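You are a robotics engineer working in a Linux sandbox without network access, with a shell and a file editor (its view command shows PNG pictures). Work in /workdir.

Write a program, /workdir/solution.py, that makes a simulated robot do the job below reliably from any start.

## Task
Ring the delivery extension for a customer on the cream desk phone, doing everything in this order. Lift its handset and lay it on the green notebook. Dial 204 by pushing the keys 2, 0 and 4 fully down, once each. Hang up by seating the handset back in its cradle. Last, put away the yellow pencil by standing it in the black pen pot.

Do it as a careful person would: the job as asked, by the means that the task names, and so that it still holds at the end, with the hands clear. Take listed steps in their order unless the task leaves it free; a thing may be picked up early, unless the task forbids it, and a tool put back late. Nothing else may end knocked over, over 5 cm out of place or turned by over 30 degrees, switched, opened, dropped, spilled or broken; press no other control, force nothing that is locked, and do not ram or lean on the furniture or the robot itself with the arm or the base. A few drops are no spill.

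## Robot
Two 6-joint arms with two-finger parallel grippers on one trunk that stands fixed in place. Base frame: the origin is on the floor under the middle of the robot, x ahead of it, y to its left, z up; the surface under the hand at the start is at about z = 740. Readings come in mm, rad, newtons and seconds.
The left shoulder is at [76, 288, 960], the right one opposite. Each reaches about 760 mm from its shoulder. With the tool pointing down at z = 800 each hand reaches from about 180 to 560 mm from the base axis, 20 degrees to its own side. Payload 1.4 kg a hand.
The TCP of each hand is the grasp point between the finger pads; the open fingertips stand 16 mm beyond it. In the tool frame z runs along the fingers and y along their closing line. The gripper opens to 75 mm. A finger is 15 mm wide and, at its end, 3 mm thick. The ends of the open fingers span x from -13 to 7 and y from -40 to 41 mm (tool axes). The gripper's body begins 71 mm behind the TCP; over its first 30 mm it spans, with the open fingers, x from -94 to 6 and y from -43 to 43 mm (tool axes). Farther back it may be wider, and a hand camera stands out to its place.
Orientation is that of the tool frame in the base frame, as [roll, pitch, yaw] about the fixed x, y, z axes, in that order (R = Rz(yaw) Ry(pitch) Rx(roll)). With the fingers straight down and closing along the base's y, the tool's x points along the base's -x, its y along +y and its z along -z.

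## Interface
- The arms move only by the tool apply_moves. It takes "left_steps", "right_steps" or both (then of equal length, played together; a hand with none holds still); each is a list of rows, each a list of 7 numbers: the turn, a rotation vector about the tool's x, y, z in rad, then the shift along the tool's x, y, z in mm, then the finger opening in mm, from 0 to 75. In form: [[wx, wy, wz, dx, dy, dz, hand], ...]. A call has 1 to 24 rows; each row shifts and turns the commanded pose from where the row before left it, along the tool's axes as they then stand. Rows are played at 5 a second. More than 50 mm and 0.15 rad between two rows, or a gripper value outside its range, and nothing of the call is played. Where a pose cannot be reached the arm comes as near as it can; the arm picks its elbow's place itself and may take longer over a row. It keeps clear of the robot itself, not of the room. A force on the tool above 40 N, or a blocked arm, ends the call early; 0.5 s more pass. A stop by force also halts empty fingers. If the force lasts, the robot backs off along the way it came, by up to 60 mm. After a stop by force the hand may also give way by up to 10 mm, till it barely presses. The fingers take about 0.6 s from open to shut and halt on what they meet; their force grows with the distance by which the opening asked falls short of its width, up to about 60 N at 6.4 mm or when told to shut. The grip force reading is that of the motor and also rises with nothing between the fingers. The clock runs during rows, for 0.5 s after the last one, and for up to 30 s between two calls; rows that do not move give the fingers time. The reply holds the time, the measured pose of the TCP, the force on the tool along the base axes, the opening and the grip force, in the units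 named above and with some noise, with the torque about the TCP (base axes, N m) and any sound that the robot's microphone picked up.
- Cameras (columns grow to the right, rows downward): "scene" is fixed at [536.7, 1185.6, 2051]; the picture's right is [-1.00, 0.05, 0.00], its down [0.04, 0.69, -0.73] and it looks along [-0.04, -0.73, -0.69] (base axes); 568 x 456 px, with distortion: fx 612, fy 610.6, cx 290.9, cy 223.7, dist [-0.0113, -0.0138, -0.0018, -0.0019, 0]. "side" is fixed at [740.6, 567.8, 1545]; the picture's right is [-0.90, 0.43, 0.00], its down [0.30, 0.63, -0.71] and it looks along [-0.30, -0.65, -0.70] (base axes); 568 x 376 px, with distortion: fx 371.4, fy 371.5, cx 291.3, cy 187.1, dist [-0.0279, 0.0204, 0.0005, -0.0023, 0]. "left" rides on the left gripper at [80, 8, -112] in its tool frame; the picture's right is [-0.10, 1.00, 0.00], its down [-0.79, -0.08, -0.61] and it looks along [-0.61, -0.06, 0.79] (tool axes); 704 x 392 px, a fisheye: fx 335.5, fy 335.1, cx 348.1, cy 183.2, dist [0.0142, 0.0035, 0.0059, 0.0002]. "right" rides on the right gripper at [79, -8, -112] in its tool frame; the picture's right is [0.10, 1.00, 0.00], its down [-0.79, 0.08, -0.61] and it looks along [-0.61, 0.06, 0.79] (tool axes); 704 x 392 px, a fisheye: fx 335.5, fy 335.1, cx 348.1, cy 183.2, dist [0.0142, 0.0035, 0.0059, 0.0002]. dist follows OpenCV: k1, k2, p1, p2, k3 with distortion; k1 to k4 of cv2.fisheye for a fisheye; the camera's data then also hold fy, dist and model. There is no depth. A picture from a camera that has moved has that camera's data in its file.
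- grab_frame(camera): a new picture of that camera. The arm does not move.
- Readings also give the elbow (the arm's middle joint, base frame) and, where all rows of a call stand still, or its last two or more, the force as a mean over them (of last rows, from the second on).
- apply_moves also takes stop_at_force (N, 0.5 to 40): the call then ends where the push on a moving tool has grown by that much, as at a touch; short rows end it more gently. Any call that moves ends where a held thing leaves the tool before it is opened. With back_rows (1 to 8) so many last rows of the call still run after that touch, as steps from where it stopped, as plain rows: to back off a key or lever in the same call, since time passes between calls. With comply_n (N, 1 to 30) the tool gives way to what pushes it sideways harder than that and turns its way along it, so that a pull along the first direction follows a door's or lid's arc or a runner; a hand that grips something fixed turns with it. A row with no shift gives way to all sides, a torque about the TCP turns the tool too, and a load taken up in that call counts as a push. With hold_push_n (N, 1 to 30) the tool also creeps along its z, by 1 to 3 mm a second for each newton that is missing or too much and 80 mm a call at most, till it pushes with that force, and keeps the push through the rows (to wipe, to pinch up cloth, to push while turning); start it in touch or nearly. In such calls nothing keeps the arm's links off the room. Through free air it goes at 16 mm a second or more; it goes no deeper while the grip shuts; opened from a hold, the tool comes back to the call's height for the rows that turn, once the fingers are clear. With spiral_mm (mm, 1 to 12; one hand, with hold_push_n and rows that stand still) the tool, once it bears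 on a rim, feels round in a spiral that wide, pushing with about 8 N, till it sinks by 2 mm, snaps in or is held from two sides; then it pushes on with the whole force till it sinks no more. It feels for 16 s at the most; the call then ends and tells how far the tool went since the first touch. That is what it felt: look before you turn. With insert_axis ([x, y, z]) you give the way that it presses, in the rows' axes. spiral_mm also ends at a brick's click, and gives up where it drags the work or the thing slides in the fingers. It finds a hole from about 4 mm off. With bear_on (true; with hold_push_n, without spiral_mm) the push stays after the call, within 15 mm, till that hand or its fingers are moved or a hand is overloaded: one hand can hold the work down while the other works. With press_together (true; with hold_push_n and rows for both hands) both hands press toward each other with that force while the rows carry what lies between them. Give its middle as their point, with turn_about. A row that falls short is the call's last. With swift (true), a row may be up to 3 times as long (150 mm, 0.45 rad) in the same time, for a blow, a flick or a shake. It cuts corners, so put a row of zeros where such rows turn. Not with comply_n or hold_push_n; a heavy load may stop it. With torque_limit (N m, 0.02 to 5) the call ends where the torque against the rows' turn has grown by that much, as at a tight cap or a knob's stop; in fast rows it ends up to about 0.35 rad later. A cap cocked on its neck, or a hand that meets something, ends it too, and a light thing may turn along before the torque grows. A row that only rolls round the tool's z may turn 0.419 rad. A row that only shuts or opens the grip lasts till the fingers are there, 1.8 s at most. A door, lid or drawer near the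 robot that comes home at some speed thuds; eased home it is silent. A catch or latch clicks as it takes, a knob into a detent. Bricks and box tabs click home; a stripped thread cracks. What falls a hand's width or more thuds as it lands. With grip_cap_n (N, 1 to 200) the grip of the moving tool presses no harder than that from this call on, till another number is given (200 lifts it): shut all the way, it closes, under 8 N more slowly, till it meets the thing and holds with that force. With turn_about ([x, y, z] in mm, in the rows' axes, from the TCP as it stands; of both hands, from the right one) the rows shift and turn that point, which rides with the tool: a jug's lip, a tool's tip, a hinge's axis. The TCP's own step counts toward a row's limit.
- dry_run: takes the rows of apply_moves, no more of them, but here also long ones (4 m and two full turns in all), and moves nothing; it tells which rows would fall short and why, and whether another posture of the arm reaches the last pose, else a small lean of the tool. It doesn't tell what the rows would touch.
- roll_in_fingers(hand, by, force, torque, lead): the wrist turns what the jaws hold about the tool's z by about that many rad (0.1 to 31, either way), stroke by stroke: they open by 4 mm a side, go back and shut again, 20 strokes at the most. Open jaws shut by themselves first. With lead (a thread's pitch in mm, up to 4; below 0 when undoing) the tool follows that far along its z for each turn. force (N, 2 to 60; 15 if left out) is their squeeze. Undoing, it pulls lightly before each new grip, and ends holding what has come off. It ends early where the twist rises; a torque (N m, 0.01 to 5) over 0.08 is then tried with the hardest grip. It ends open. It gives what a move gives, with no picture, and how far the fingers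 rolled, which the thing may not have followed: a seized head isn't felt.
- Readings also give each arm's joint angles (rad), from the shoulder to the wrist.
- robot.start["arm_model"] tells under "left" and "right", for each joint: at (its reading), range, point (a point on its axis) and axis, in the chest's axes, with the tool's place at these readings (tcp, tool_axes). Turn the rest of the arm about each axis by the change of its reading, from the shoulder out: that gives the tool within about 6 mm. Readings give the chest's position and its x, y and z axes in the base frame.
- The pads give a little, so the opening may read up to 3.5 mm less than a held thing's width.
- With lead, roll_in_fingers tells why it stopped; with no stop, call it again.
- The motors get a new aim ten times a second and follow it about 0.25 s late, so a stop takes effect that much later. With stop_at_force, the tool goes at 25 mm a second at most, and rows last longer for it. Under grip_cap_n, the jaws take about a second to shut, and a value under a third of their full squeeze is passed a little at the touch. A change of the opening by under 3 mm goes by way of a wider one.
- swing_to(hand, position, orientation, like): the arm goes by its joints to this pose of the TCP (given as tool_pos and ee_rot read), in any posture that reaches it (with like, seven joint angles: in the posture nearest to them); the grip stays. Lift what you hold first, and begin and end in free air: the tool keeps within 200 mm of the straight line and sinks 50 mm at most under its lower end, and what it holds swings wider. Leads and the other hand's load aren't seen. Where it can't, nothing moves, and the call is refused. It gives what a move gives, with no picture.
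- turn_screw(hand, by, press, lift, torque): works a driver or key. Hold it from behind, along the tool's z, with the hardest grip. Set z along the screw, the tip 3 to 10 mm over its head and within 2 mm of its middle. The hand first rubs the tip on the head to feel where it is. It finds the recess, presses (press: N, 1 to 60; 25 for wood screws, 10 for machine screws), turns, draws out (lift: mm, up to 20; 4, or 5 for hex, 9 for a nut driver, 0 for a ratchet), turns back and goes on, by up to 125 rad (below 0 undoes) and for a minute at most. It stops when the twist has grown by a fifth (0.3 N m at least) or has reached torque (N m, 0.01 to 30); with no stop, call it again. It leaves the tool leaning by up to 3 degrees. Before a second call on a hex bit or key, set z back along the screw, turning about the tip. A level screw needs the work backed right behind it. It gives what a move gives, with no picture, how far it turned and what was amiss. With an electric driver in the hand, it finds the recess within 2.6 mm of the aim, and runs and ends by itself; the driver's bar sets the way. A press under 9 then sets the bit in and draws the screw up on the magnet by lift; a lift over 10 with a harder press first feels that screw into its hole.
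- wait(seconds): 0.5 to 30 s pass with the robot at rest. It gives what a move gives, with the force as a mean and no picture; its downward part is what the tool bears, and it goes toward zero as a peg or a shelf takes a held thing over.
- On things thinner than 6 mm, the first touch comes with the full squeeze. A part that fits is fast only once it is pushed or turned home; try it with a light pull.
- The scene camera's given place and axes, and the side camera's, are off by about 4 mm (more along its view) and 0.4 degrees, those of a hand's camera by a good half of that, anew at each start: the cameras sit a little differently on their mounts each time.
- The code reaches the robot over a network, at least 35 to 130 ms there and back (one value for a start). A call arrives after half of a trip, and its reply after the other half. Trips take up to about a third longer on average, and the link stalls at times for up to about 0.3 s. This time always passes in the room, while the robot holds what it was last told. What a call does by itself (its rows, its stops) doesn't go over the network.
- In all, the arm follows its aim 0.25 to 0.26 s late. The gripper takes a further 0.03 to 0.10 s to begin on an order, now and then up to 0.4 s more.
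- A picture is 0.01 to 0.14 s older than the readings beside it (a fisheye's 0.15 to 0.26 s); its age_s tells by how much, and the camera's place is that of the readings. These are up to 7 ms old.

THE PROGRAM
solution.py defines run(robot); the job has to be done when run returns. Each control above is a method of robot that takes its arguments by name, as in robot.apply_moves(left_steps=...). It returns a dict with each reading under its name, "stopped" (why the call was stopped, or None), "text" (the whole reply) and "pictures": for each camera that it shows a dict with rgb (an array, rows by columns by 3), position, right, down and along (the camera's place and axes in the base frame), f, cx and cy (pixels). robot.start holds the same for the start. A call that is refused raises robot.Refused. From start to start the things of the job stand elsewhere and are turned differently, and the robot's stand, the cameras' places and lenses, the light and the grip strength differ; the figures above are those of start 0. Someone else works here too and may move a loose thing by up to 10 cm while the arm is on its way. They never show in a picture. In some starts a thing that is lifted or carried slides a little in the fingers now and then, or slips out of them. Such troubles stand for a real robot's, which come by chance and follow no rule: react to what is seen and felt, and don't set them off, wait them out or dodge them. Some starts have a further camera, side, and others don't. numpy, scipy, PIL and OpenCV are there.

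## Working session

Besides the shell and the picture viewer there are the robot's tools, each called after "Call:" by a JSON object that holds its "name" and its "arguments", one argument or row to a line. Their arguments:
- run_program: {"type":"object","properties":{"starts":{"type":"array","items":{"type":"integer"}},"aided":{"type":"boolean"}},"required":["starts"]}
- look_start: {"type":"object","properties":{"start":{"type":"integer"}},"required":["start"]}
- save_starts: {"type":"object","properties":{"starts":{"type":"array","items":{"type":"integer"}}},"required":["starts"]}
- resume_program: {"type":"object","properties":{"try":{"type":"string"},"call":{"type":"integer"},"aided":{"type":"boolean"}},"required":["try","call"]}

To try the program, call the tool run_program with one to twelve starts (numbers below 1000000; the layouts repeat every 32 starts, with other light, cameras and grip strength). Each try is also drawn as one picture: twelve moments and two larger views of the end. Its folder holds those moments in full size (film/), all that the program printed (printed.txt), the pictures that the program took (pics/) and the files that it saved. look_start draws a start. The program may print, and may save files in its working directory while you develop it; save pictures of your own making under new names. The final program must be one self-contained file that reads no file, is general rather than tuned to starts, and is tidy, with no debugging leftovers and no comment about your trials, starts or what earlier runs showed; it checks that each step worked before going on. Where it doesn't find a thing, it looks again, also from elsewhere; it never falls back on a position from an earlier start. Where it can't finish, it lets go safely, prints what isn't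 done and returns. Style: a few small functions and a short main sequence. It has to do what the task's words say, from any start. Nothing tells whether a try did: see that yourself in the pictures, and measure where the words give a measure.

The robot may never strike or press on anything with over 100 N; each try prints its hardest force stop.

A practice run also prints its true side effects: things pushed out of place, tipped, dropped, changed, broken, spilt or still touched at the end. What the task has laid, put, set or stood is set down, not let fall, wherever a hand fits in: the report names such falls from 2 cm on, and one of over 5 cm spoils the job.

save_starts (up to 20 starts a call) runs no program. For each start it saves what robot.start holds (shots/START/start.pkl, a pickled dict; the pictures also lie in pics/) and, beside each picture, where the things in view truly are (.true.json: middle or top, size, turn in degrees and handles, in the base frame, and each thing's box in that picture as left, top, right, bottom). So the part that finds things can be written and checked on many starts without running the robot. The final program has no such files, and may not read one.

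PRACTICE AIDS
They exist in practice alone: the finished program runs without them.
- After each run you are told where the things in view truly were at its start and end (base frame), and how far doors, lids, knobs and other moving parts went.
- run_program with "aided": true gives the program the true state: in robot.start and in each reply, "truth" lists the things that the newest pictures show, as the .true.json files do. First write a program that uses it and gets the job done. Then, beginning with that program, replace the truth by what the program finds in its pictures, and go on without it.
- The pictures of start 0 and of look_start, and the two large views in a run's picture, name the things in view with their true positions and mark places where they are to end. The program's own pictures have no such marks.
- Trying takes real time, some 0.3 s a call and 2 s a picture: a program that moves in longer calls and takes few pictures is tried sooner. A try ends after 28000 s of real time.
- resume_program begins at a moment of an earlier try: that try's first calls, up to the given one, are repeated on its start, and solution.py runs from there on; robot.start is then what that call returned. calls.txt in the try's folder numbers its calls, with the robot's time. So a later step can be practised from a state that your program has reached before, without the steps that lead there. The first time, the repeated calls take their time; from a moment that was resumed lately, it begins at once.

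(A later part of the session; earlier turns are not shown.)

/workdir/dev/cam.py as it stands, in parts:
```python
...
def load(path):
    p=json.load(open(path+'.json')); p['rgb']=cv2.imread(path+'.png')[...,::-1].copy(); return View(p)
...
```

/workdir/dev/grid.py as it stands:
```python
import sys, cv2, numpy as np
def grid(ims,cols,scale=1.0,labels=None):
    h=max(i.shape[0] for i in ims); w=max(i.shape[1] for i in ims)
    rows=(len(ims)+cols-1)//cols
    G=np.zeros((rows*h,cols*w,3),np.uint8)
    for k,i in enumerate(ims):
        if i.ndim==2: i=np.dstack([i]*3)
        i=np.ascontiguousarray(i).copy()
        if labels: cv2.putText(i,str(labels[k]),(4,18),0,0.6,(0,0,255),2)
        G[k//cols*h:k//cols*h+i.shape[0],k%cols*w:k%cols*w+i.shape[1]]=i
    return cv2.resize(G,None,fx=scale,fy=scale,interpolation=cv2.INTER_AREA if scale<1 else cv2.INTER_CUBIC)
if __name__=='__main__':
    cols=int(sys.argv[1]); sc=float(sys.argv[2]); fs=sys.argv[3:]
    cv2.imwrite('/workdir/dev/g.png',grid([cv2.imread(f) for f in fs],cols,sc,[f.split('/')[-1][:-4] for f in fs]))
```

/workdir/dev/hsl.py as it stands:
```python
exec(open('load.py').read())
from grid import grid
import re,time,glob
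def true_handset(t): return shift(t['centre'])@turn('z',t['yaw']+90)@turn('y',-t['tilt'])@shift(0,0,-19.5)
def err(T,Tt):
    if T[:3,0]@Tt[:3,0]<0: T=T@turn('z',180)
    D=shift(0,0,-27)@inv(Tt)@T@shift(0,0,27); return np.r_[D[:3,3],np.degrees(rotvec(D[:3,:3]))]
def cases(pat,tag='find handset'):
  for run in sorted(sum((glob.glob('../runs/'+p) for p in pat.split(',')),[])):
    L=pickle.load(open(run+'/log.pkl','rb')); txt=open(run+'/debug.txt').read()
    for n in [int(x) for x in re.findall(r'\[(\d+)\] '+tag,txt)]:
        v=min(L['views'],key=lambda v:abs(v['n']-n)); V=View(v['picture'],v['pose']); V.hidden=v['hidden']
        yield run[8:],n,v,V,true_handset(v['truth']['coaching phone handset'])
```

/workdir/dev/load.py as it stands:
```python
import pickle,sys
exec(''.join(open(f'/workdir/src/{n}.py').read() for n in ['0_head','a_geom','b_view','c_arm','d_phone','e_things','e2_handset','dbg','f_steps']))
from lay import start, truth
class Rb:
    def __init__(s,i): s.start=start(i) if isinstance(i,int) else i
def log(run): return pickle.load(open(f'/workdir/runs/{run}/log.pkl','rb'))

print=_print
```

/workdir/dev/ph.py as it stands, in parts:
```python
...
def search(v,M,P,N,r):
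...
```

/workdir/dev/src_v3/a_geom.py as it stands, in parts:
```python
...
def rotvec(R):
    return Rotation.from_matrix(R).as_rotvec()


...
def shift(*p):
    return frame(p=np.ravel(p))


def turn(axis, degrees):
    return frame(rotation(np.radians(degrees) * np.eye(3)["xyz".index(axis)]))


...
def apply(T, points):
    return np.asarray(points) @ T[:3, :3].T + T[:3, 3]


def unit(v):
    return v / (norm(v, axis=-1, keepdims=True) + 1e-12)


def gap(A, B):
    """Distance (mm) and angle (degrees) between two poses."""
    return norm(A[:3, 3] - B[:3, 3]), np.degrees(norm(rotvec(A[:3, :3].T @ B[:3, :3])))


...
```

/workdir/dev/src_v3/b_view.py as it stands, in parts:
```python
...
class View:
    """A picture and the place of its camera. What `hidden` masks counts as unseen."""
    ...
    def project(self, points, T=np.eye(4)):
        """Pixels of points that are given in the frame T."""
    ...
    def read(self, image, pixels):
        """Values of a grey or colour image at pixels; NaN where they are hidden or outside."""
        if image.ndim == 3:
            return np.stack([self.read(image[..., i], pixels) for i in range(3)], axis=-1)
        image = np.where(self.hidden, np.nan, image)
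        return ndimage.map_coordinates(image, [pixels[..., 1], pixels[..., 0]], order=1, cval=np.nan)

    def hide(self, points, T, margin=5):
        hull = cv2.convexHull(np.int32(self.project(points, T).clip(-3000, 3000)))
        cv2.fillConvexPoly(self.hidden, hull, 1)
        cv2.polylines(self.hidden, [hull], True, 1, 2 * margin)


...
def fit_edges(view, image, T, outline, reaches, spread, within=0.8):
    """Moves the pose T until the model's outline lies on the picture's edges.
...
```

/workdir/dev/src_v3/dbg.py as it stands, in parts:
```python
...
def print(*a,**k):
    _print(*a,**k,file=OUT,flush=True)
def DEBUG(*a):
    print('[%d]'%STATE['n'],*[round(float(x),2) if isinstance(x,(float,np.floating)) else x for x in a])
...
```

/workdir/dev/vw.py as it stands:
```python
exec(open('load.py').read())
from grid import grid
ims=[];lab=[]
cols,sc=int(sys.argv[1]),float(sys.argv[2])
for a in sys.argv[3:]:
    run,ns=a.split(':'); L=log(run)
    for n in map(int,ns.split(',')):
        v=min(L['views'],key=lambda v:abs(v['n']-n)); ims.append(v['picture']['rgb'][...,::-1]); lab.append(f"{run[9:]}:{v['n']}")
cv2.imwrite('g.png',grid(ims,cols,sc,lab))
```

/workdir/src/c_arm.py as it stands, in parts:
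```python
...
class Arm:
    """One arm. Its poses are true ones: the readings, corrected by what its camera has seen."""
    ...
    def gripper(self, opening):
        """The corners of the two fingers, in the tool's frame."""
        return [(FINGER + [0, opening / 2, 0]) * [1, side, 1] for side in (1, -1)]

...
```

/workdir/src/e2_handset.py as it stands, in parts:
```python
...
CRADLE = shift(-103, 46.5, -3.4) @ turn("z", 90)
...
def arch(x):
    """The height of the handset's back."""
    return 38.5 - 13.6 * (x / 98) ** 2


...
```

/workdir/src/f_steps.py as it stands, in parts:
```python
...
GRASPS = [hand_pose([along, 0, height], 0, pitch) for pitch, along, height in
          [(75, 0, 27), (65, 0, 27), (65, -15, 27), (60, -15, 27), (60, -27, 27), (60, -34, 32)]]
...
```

View /workdir/runs/018_start132/film.png

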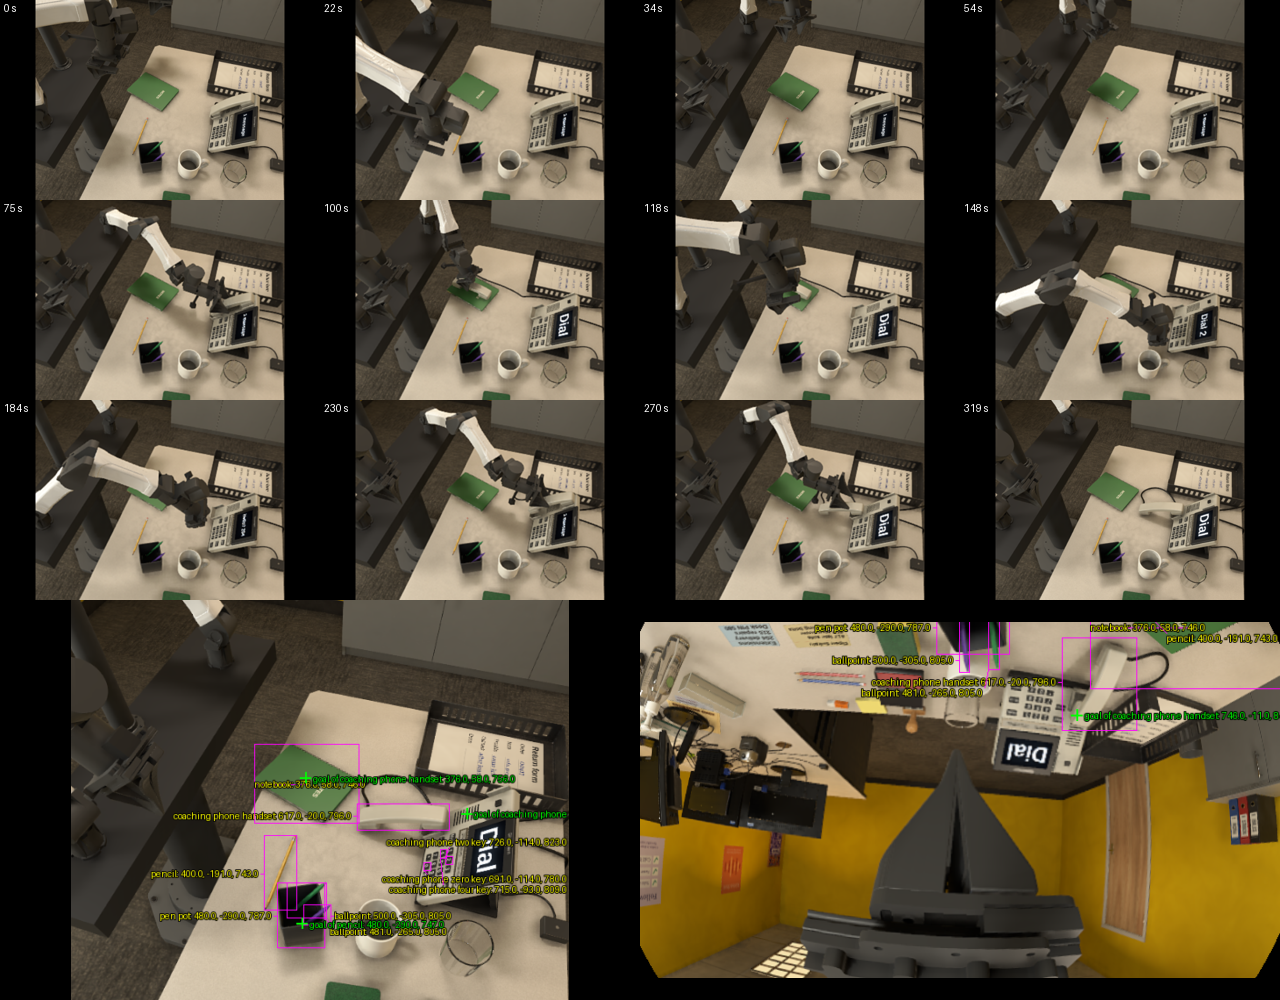

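```bash
cd /workdir && awk '/\[198\] take/,0' runs/018_start132/debug.txt | cut -c1-200 | head -60; cd dev; python3 vw.py 2 1 018_start132:198,210,215,226,244,252
```

```text
[198] take 41.5
[205] track False 154 158
[205] left offs [-0.1  0.3 -0.   0.1 -1.6  5.6] [0.5 8.4 0.2] phone [ 712.1 -114.1  811.8] -0.3
[209] track False 173 193
[209] left offs [-0.1  0.3 -0.   0.1 -1.6  5.6] [0.3 8.3 0.5] phone [ 710.7 -114.8  810.8] -0.4
2.6 3.2 4.8 [215] track False 152 182
[215] left offs [-0.1  0.4 -0.   0.1 -1.6  5.7] [0.4 8.2 0.6] phone [ 711.7 -113.7  810. ] -0.2
[215] touch [22.4 -1.4 17. ] yaw 0.62
[215] down handset 0 [746.1 -12.4 871.8] 1 51 err None
2.5 4.9 [220] track False 178 200
[220] left offs [-0.1  0.4 -0.   0.  -1.5  5.7] [0.2 8.2 0.8] phone [ 711.  -114.2  810.8] -0.2
[220] touch [16.8  1.3 19. ] yaw 0.17
[220] down handset 0 [740.2 -10.  869.3] 0 50 err None
0.5 3.8 7.0 [226] track False 166 189
[226] left offs [-0.1  0.4 -0.  -0.  -1.5  5.7] [0.2 8.2 1. ] phone [ 711.  -115.6  810.6] -0.3
[226] touch [18.1 -0.1 22. ] yaw 0.13
[226] down handset 0 [738.7 -12.8 872.2] 0 50 err None
-2.8 [230]   ! 236.3 None ['heard: click']
-3.5 -2.2 -2.9 -1.5 -1.1 -1.8 -0.7 -0.5 -0.8 [238] slide [-6.8 -0.1 21.9]
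[240] let go at [725.5 -12.3 858. ]
[248] track False 169 271
[248] track True 169 271
[253] search phone 0.45 [ 708.2 -117.   803.1] 0.0
[256] track False 158 261
[256] track True 240 259
[256] left offs [-0.1  0.6 -0.  -0.1 -1.6  5.7] [-0.2  8.3  2. ] phone [ 707.5 -124.3  807.1] -1.2
[261] track False 108 272
[261] track True 194 270
[266] search phone 0.44 [ 708.2 -117.   803.1] 0.0
[269] track False 165 274
[269] track True 253 272
[269] left offs [-0.1  0.7 -0.1 -0.2 -1.6  5.7] [-0.7  8.3  2.7] phone [ 708.1 -125.2  807.1] -1.1
[275] track False 59 272
[275] track True 194 270
[280] search phone 0.44 [ 710.1 -117.   805.4] 0.0
[283] track False 160 268
[283] track True 251 264
[283] left offs [-0.1  0.7 -0.1 -0.2 -1.5  5.7] [-0.7  8.   2.8] phone [ 707.6 -124.5  807.7] -1.1
[287] track False 100 271
[287] track True 186 267
[292] search phone 0.44 [ 710.1 -117.   805.4] 0.0
[295] track False 158 265
[295] track True 249 264
[295] left offs [-0.1  0.8 -0.1 -0.3 -1.5  5.7] [-1.   8.1  3.4] phone [ 708.4 -125.5  807.6] -1.2
Not done: hang up, stand the pencil in the pot (the phone could not be kept in sight).
```

View /workdir/dev/g.png

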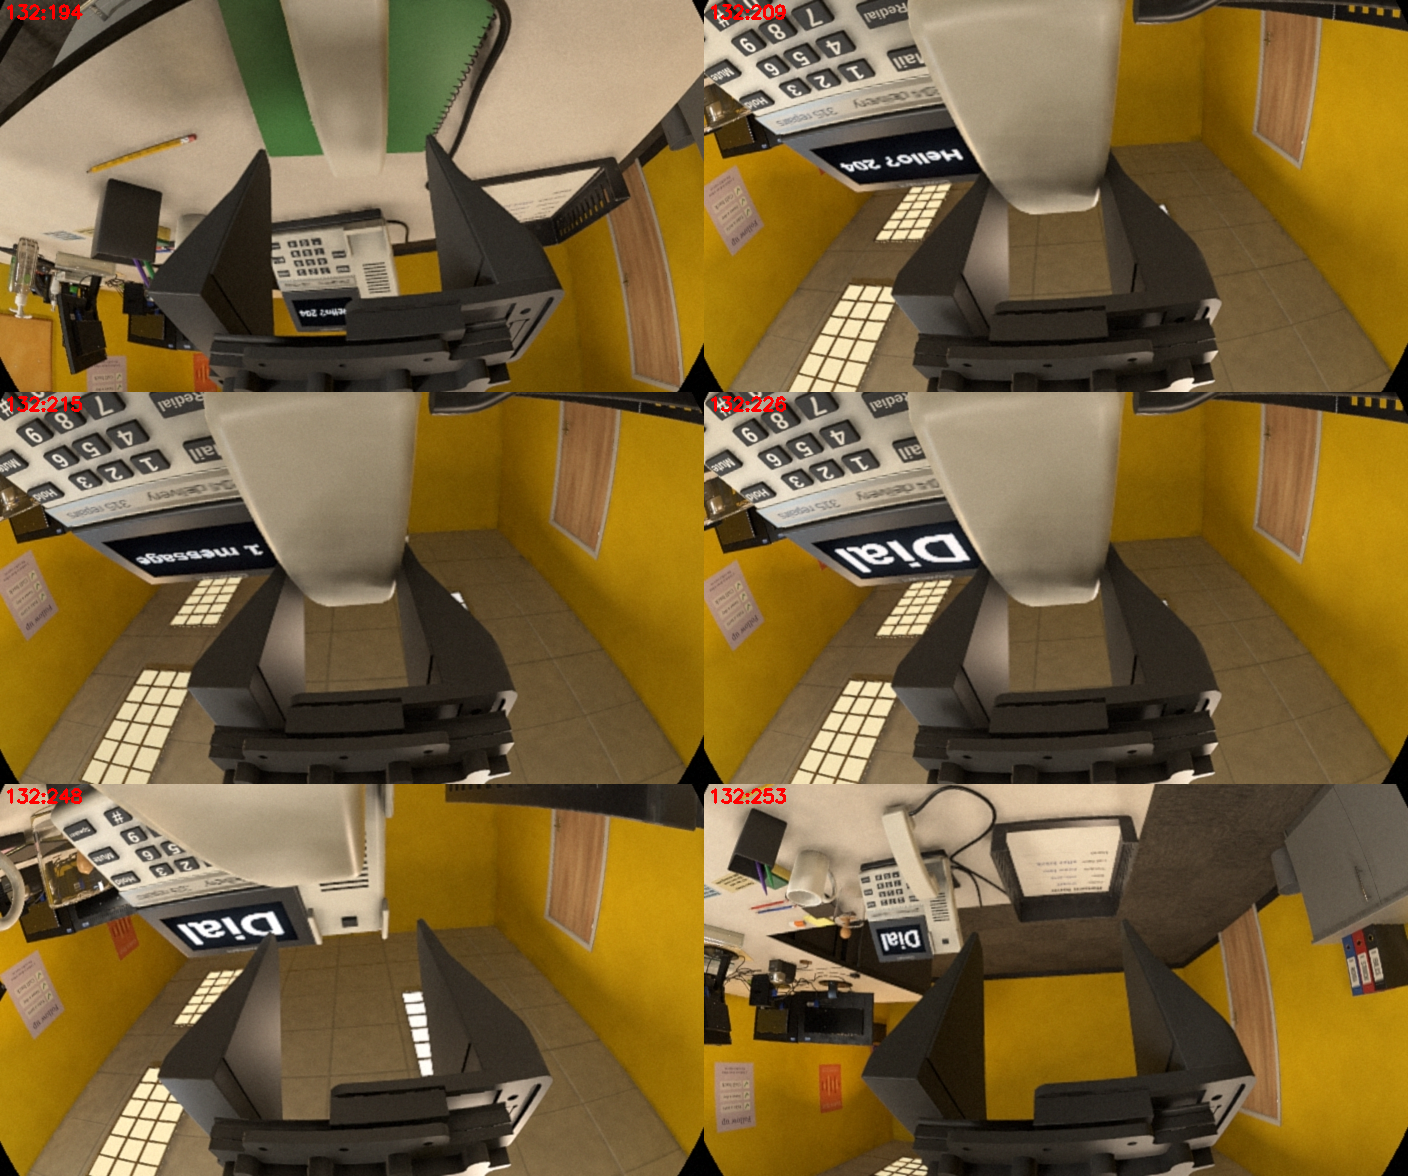

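```bash
cd /workdir/dev && cat > t6.py <<'EOF'
exec(open('hsl.py').read()); DEBUG=lambda *a:0
def view_of(v):
    V=View(v['picture'],v['pose'])
    for corners in Arm.gripper(None,v['opening']):
        for i in range(0,len(corners)-4,4): V.hide(corners[i:i+8],v['tool'])
    V.hidden[int(V.project(np.array([7.0,0,-58]),v['tool'])[1]):]=1
    return V
def inhand(V,guess,grasp):
    out=[]
    for p in (0,10,-10):
        pv=shift(grasp[:3,3]); G=guess@pv@turn('y',p)@inv(pv)
        T,agree,seen=fit_edges(V,np.sqrt(V.rgb),G,handset_outline,(6,4,3,2,1.5,1),(0.3,8,1,2,1.5,3),1.0)
        out.append((agree,seen,T))
    return out
def desc(T,guess,grasp):
    D=inv(guess)@T; p=apply(D,grasp[:3,3])-grasp[:3,3]
    return '%5.1f° x%5.1f y%4.1f z%4.1f'%(np.degrees(rotvec(D[:3,:3]))[1],*p)
if __name__=='__main__':
  for run in sorted(sum((glob.glob('../runs/'+p+'*') for p in sys.argv[1].split(',')),[])):
    L=pickle.load(open(run+'/log.pkl','rb')); txt=open(run+'/debug.txt').read()
    m=re.search(r'chose left (\d)\n',txt)
    ns=[int(x) for x in re.findall(r'\[(\d+)\] touch .* yaw',txt)]
    if not ns: continue
    vs=[v for v in L['views'] if v['n']<=ns[0] and 36<v['opening']<50 and v['side']=='left' and v['n']>ns[0]-22]
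    v=vs[-1]; G=inv(v['phone']@CRADLE)@v['tool']; pitch=np.degrees(np.arcsin(-G[2,2]))
    grasp=GRASPS[int(m.group(1))-1] if m else min(GRASPS[:2],key=lambda g:gap(g,G)[1])
    for v in vs:
        V=view_of(v); guess=v['tool']@inv(grasp); t=v['truth'].get('coaching phone handset')
        fits=inhand(V,guess,grasp)
        print(run[8:],v['n'],'|'.join(' %2d/%2d %s '%(a,s,desc(T,guess,grasp)) for a,s,T in fits[:2]),'|| true',t and desc(true_handset(t),guess,grasp))
EOF
python3 t6.py 017,018
```

```text
017_start114 194  17/17  -1.8° x -1.5 y 0.1 z 4.8 | 16/19  -2.6° x -5.4 y 0.1 z 4.6  || true  -1.3° x -6.8 y-5.5 z 7.3
017_start114 196  18/18  -1.6° x -0.3 y-0.0 z 4.6 | 16/19  -2.5° x -5.4 y 0.1 z 4.5  || true  -1.3° x -6.8 y-5.6 z 7.3
017_start114 212  25/26   0.1° x  0.5 y-0.0 z 5.0 | 12/24   0.9° x -3.8 y-0.6 z 3.6  || true   0.1° x -4.9 y-6.5 z 8.5
017_start115 201  26/27  -0.2° x -3.0 y-0.0 z-2.6 | 25/26  -0.7° x -5.8 y 0.1 z-2.5  || true   1.1° x -5.5 y-1.9 z-1.4
017_start115 206  26/27  -0.2° x -3.2 y 0.0 z-2.6 | 25/26  -0.7° x -5.6 y 0.1 z-2.7  || true   1.0° x -5.0 y 0.6 z-2.2
017_start115 208  26/27  -0.2° x -3.3 y 0.0 z-2.6 | 25/26  -0.7° x -5.6 y 0.1 z-2.7  || true   1.0° x -5.0 y 0.6 z-2.2
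017_start115 221  25/28   0.7° x -0.3 y 0.3 z-2.0 | 12/28   3.2° x -3.9 y-0.4 z-4.7  || true   0.6° x -4.4 y-1.8 z-0.3
017_start116 192  24/27   0.1° x -0.3 y-0.1 z-1.7 | 22/25  -0.8° x -5.6 y 0.0 z-1.5  || true   0.9° x -3.7 y-0.4 z-0.8
017_start116 194  24/27   0.1° x -0.4 y-0.1 z-1.7 | 21/24  -0.8° x -5.8 y 0.1 z-1.5  || true   0.9° x -3.7 y-0.4 z-0.8
017_start116 207  26/27   0.1° x -0.7 y-0.1 z-1.8 | 23/26  -0.5° x -3.8 y-0.1 z-1.7  || true   0.7° x -3.9 y-0.2 z 0.5
017_start117 201  24/25  -0.8° x -0.8 y 0.2 z-0.8 | 23/24  -2.1° x -6.2 y 0.5 z-0.6  || true   0.9° x -1.6 y-1.9 z 1.3
017_start117 205  24/25  -0.9° x -1.0 y 0.3 z-0.8 |  0/19  10.0° x  0.0 y 0.0 z 0.0  || true   0.0° x -1.8 y-2.9 z 2.2
017_start117 207  25/25  -0.8° x -0.5 y 0.2 z-0.9 |  0/19  10.0° x -0.0 y 0.0 z-0.0  || true   0.0° x -1.8 y-3.0 z 2.2
017_start117 220  23/26   1.6° x  2.6 y 1.2 z 1.6 | 17/25   1.7° x -3.7 y 0.7 z 0.7  || true   0.3° x -2.3 y-2.4 z 3.0
017_start118 193  18/27   0.4° x  0.3 y-1.1 z 1.1 | 18/26  -0.4° x -4.7 y-1.0 z 0.9  || true  -1.1° x -0.5 y 1.5 z 3.2
017_start118 197  19/27   0.3° x  0.2 y-1.1 z 1.0 | 17/26  -0.4° x -4.8 y-1.0 z 0.8  || true  -0.8° x  0.2 y 2.5 z 2.7
017_start118 199  19/27   0.4° x  0.2 y-1.1 z 1.0 | 17/26  -0.5° x -4.8 y-1.0 z 1.0  || true  -0.8° x  0.2 y 1.5 z 2.6
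017_start118 213  17/17   1.1° x  0.6 y 1.3 z 6.8 | 17/17   0.2° x -3.5 y 1.4 z 7.1  || true  -1.0° x -0.0 y-0.5 z 4.1
017_start120 202  25/26  -2.8° x -2.1 y-0.1 z-4.6 |  0/18  10.0° x  0.0 y 0.0 z 0.0  || true  -2.0° x -5.0 y 1.8 z-4.8
017_start120 204  23/26  -2.8° x -1.6 y-0.1 z-4.6 |  0/18  10.0° x -0.0 y 0.0 z-0.0  || true  -2.0° x -5.1 y 1.8 z-4.8
017_start120 217  26/27  -1.3° x -2.3 y-0.1 z-4.3 |  0/18  10.0° x -0.0 y-0.0 z 0.0  || true  -0.8° x -6.2 y 2.4 z-1.9
017_start121 198  24/26   1.2° x  0.3 y-0.1 z-0.5 | 24/24   0.4° x -3.2 y-0.0 z-0.3  || true   0.3° x -5.5 y 1.6 z 0.1
017_start121 201  26/27   1.3° x  0.6 y-0.1 z-0.5 | 24/24   0.4° x -3.1 y 0.0 z-0.3  || true   1.2° x -5.3 y-0.3 z 0.6
017_start121 203  27/27   1.2° x  0.2 y-0.1 z-0.5 | 24/24   0.4° x -3.2 y-0.0 z-0.4  || true   1.2° x -5.3 y-0.4 z 0.6
017_start121 216  26/28   2.4° x  3.6 y 0.2 z 0.4 | 22/25   1.6° x -0.3 y 0.2 z 0.4  || true   0.7° x -5.3 y-0.3 z 0.2
018_start119 198  22/39   0.2° x  0.2 y-0.1 z-1.9 | 18/35  10.0° x  2.5 y-1.0 z 0.2  || true None
018_start119 202  25/37  -0.1° x -1.7 y-0.0 z-2.1 | 16/33  11.1° x  1.8 y-1.5 z 0.4  || true None
018_start119 216  18/38   1.6° x  2.2 y 1.2 z 0.6 | 12/33  11.7° x  2.4 y 0.2 z-0.1  || true None
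018_start132 205  11/28   6.8° x  3.2 y-0.4 z-5.1 | 12/28   6.4° x -2.4 y-0.4 z-5.2  || true None
018_start132 209   0/19  -0.0° x -0.0 y 0.0 z-0.0 |  0/15  10.0° x  0.0 y 0.0 z-0.0  || true None
018_start132 215   0/19   0.0° x  0.0 y-0.0 z-0.0 |  0/15  10.0° x -0.0 y 0.0 z-0.0  || true None
018_start136 189  21/25   0.8° x -0.5 y 0.1 z-5.8 | 22/24  -0.5° x -5.8 y 0.2 z-5.5  || true None
018_start136 192  26/27   1.0° x  1.0 y-0.1 z-6.2 | 23/24  -0.6° x -6.4 y 0.2 z-5.5  || true None
018_start136 203  25/28   2.0° x  2.4 y 0.2 z-5.2 | 21/24   0.8° x -3.7 y 0.5 z-4.6  || true None
018_start151 241   0/19   0.0° x -0.0 y-0.0 z-0.0 |  0/19  10.0° x -0.0 y-0.0 z-0.0  || true None
018_start151 244   0/19  -0.0° x -0.0 y 0.0 z-0.0 |  0/19  10.0° x -0.0 y 0.0 z 0.0  || true None
018_start151 255   0/19  -0.0° x -0.0 y 0.0 z 0.0 |  0/23  10.0° x -0.0 y 0.0 z 0.0  || true None
018_start155 189  23/25   0.4° x  0.0 y 0.0 z-0.5 | 23/25  -0.9° x -5.1 y 0.2 z-0.2  || true None
018_start155 196  24/25   0.3° x  0.1 y 0.0 z-0.5 | 25/26  -0.8° x -5.1 y 0.2 z-0.3  || true None
018_start155 210  25/26   2.7° x  0.4 y 1.6 z 3.4 | 25/26   1.9° x -3.2 y 1.7 z 3.6  || true None
018_start158 241   0/21  -0.0° x  0.0 y-0.0 z-0.0 | 16/34   7.4° x  5.8 y 0.8 z-7.0  || true None
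018_start158 246   0/21  -0.0° x  0.0 y 0.0 z 0.0 | 15/30  11.6° x  0.2 y-1.6 z 0.3  || true None
018_start158 259  10/32   6.1° x  2.7 y 0.1 z 3.9 |  8/31  10.6° x -0.0 y-0.1 z 1.6  || true None
018_start183 191   0/19  -0.0° x  0.0 y 0.0 z 0.0 | 16/34   7.3° x -1.0 y-0.1 z-2.5  || true None
018_start183 195  19/36   3.5° x  1.1 y 0.1 z-2.5 | 14/34   8.9° x  5.7 y 0.2 z-5.6  || true None
018_start183 206   0/19  -0.0° x -0.0 y 0.0 z 0.0 | 21/38  11.5° x  5.3 y 0.1 z-7.8  || true None
```

```bash
cd /workdir/dev && cat > t7.py <<'EOF'
exec(open('t6.py').read().split("if __name__")[0])
def outline():
    xs=np.arange(-92,93,2.); ys=np.arange(-16,17,2.)
    P=[(x,s*21.8,arch(x)) for s in (1,-1) for x in xs]+[(s*97.3,y,arch(97.3)+3) for s in (1,-1) for y in ys]
    N=[(0,s,0) for s in (1,-1) for x in xs]+[(s*.7,0,.7) for s in (1,-1) for y in ys]
    return np.array(P),np.array(N)
def search(V,guess,grasp):
    P,N=outline(); img=cv2.GaussianBlur(np.sqrt(V.rgb),(0,0),1); pv=shift(grasp[:3,3])
    cands=[pv@shift(a,0,h)@turn('y',p)@inv(pv) for p in np.arange(-15,21,1.) for a in range(-12,13,3) for h in np.arange(-10,10.1,1)]
    pts=np.array([apply(T,P) for T in cands]); nr=np.array([N@T[:3,:3].T for T in cands])
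    px=V.project(pts,guess); d=unit(V.project(pts+nr,guess)-px)*2
    e=np.tanh(norm(V.read(img,px+d)-V.read(img,px-d),axis=-1)/1.5)
    s=np.nanmean(e,axis=1); o=np.argsort(-s)
    return [(s[i],guess@cands[i]) for i in o[:1]]
ims=[]
for run in sorted(sum((glob.glob('../runs/'+p+'*') for p in sys.argv[1].split(',')),[])):
    L=pickle.load(open(run+'/log.pkl','rb')); txt=open(run+'/debug.txt').read()
    m=re.search(r'chose left (\d)\n',txt)
    ns=[int(x) for x in re.findall(r'\[(\d+)\] touch .* yaw',txt)]
    if not ns: continue
    vs=[v for v in L['views'] if v['n']<=ns[0] and 36<v['opening']<50 and v['side']=='left' and v['n']>ns[0]-22]
    v=vs[-1]; G=inv(v['phone']@CRADLE)@v['tool']
    grasp=GRASPS[int(m.group(1))-1] if m else min(GRASPS[:2],key=lambda g:gap(g,G)[1])
    s=''
    for v in [vs[0],vs[-2],vs[-1]]:
        V=view_of(v); guess=v['tool']@inv(grasp); t=v['truth'].get('coaching phone handset')
        sc,T=search(V,guess,grasp)[0]; s+=' | %.2f %s'%(sc,desc(T,guess,grasp).replace('y 0.0','').replace('y-0.0',''))
        if v is vs[-2] and m and m.group(1)!='1':
            im=v['picture']['rgb'][...,::-1].copy()
            for TT,c in ((guess,(255,0,0)),(T,(0,0,255))):
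                for p in V.project(outline()[0],TT): cv2.circle(im,tuple(np.int32(p.round())),1,c,-1)
            ims.append(im)
    print(run[8:],s,'|| true',t and desc(true_handset(t),guess,grasp),re.findall(r'touch (.*) yaw',txt)[0])
cv2.imwrite('g.png',grid(ims,2,1))
EOF
time python3 t7.py 017,018
```

```text
017_start114  | 0.99   0.0° x 12.0  z 4.0 | 0.98   0.0° x 12.0  z 4.0 | 0.98   1.0° x  9.0  z 4.0 || true   0.1° x -4.9 y-6.5 z 8.5 [17.7  2.  -3.5]
017_start115  | 0.97   1.0° x  6.0  z-3.0 | 0.97   1.0° x  9.0  z-3.0 | 0.94   2.0° x 12.0  z-3.0 || true   0.6° x -4.4 y-1.8 z-0.3 [19.  -2.7  3.5]
017_start116  | 0.98   2.0° x  9.0  z-2.0 | 0.98   2.0° x  9.0  z-2.0 | 0.99   2.0° x 12.0  z-2.0 || true   0.7° x -3.9 y-0.2 z 0.5 [17.3  1.8  2.4]
017_start117  | 0.99  -2.0° x -3.0  z-1.0 | 0.99   1.0° x 12.0  z-2.0 | 0.93   0.0° x  6.0  z-1.0 || true   0.3° x -2.3 y-2.4 z 3.0 [20.5 -0.1  2.6]
017_start118  | 0.99   1.0° x 12.0  z 2.0 | 0.99   1.0° x 12.0  z 2.0 | 0.93   1.0° x 12.0  z 2.0 || true  -1.0° x -0.0 y-0.5 z 4.1 [14.4 -2.3  0.2]
017_start120  | 0.98  -2.0° x  3.0  z-5.0 | 0.98  -2.0° x  3.0  z-5.0 | 0.99   1.0° x 12.0  z-5.0 || true  -0.8° x -6.2 y 2.4 z-1.9 [11.7  0.7  5. ]
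017_start121  | 0.99   1.0° x -0.0  z-1.0 | 0.99   1.0° x  3.0  z-1.0 | 0.95   3.0° x 12.0  z-1.0 || true   0.7° x -5.3 y-0.3 z 0.2 [21.  -0.3  2.2]
018_start119  | 0.88   0.0° x  0.0  z-2.0 | 0.89  -1.0° x -6.0  z-2.0 | 0.89  -1.0° x -6.0  z-2.0 || true None [15.1 -3.4  2.7]
018_start132  | 0.94   5.0° x -9.0  z-5.0 | 0.96   5.0° x -9.0  z-5.0 | 0.96   5.0° x -9.0  z-5.0 || true None [22.4 -1.4 17. ]
018_start136  | 0.99   3.0° x 12.0  z-7.0 | 0.99   3.0° x 12.0  z-7.0 | 0.95   3.0° x 12.0  z-7.0 || true None [14.9  1.4  7.3]
018_start151  | 0.91   3.0° x  9.0  z-1.0 | 0.89   3.0° x  9.0  z-1.0 | 0.91  -0.0° x -9.0  z-3.0 || true None [23.1 -0.3  8.4]
018_start155  | 0.99   1.0° x  6.0  z-1.0 | 0.98   1.0° x  6.0  z-1.0 | 0.95  -1.0° x -3.0  z-1.0 || true None [19.4 -1.1  1.8]
018_start158  | 0.87  -2.0° x-12.0  z-5.0 | 0.89  -2.0° x-12.0  z-4.0 | 0.87  -2.0° x-12.0  z-4.0 || true None [20.2 -1.5  3.3]
018_start183  | 0.85   5.0° x  9.0  z-1.0 | 0.85   2.0° x -3.0  z-4.0 | 0.84   3.0° x  0.0  z-3.0 || true None [20.3 -0.8  8.6]
real	0m28.558s
user	0m25.921s
sys	0m2.621s
```

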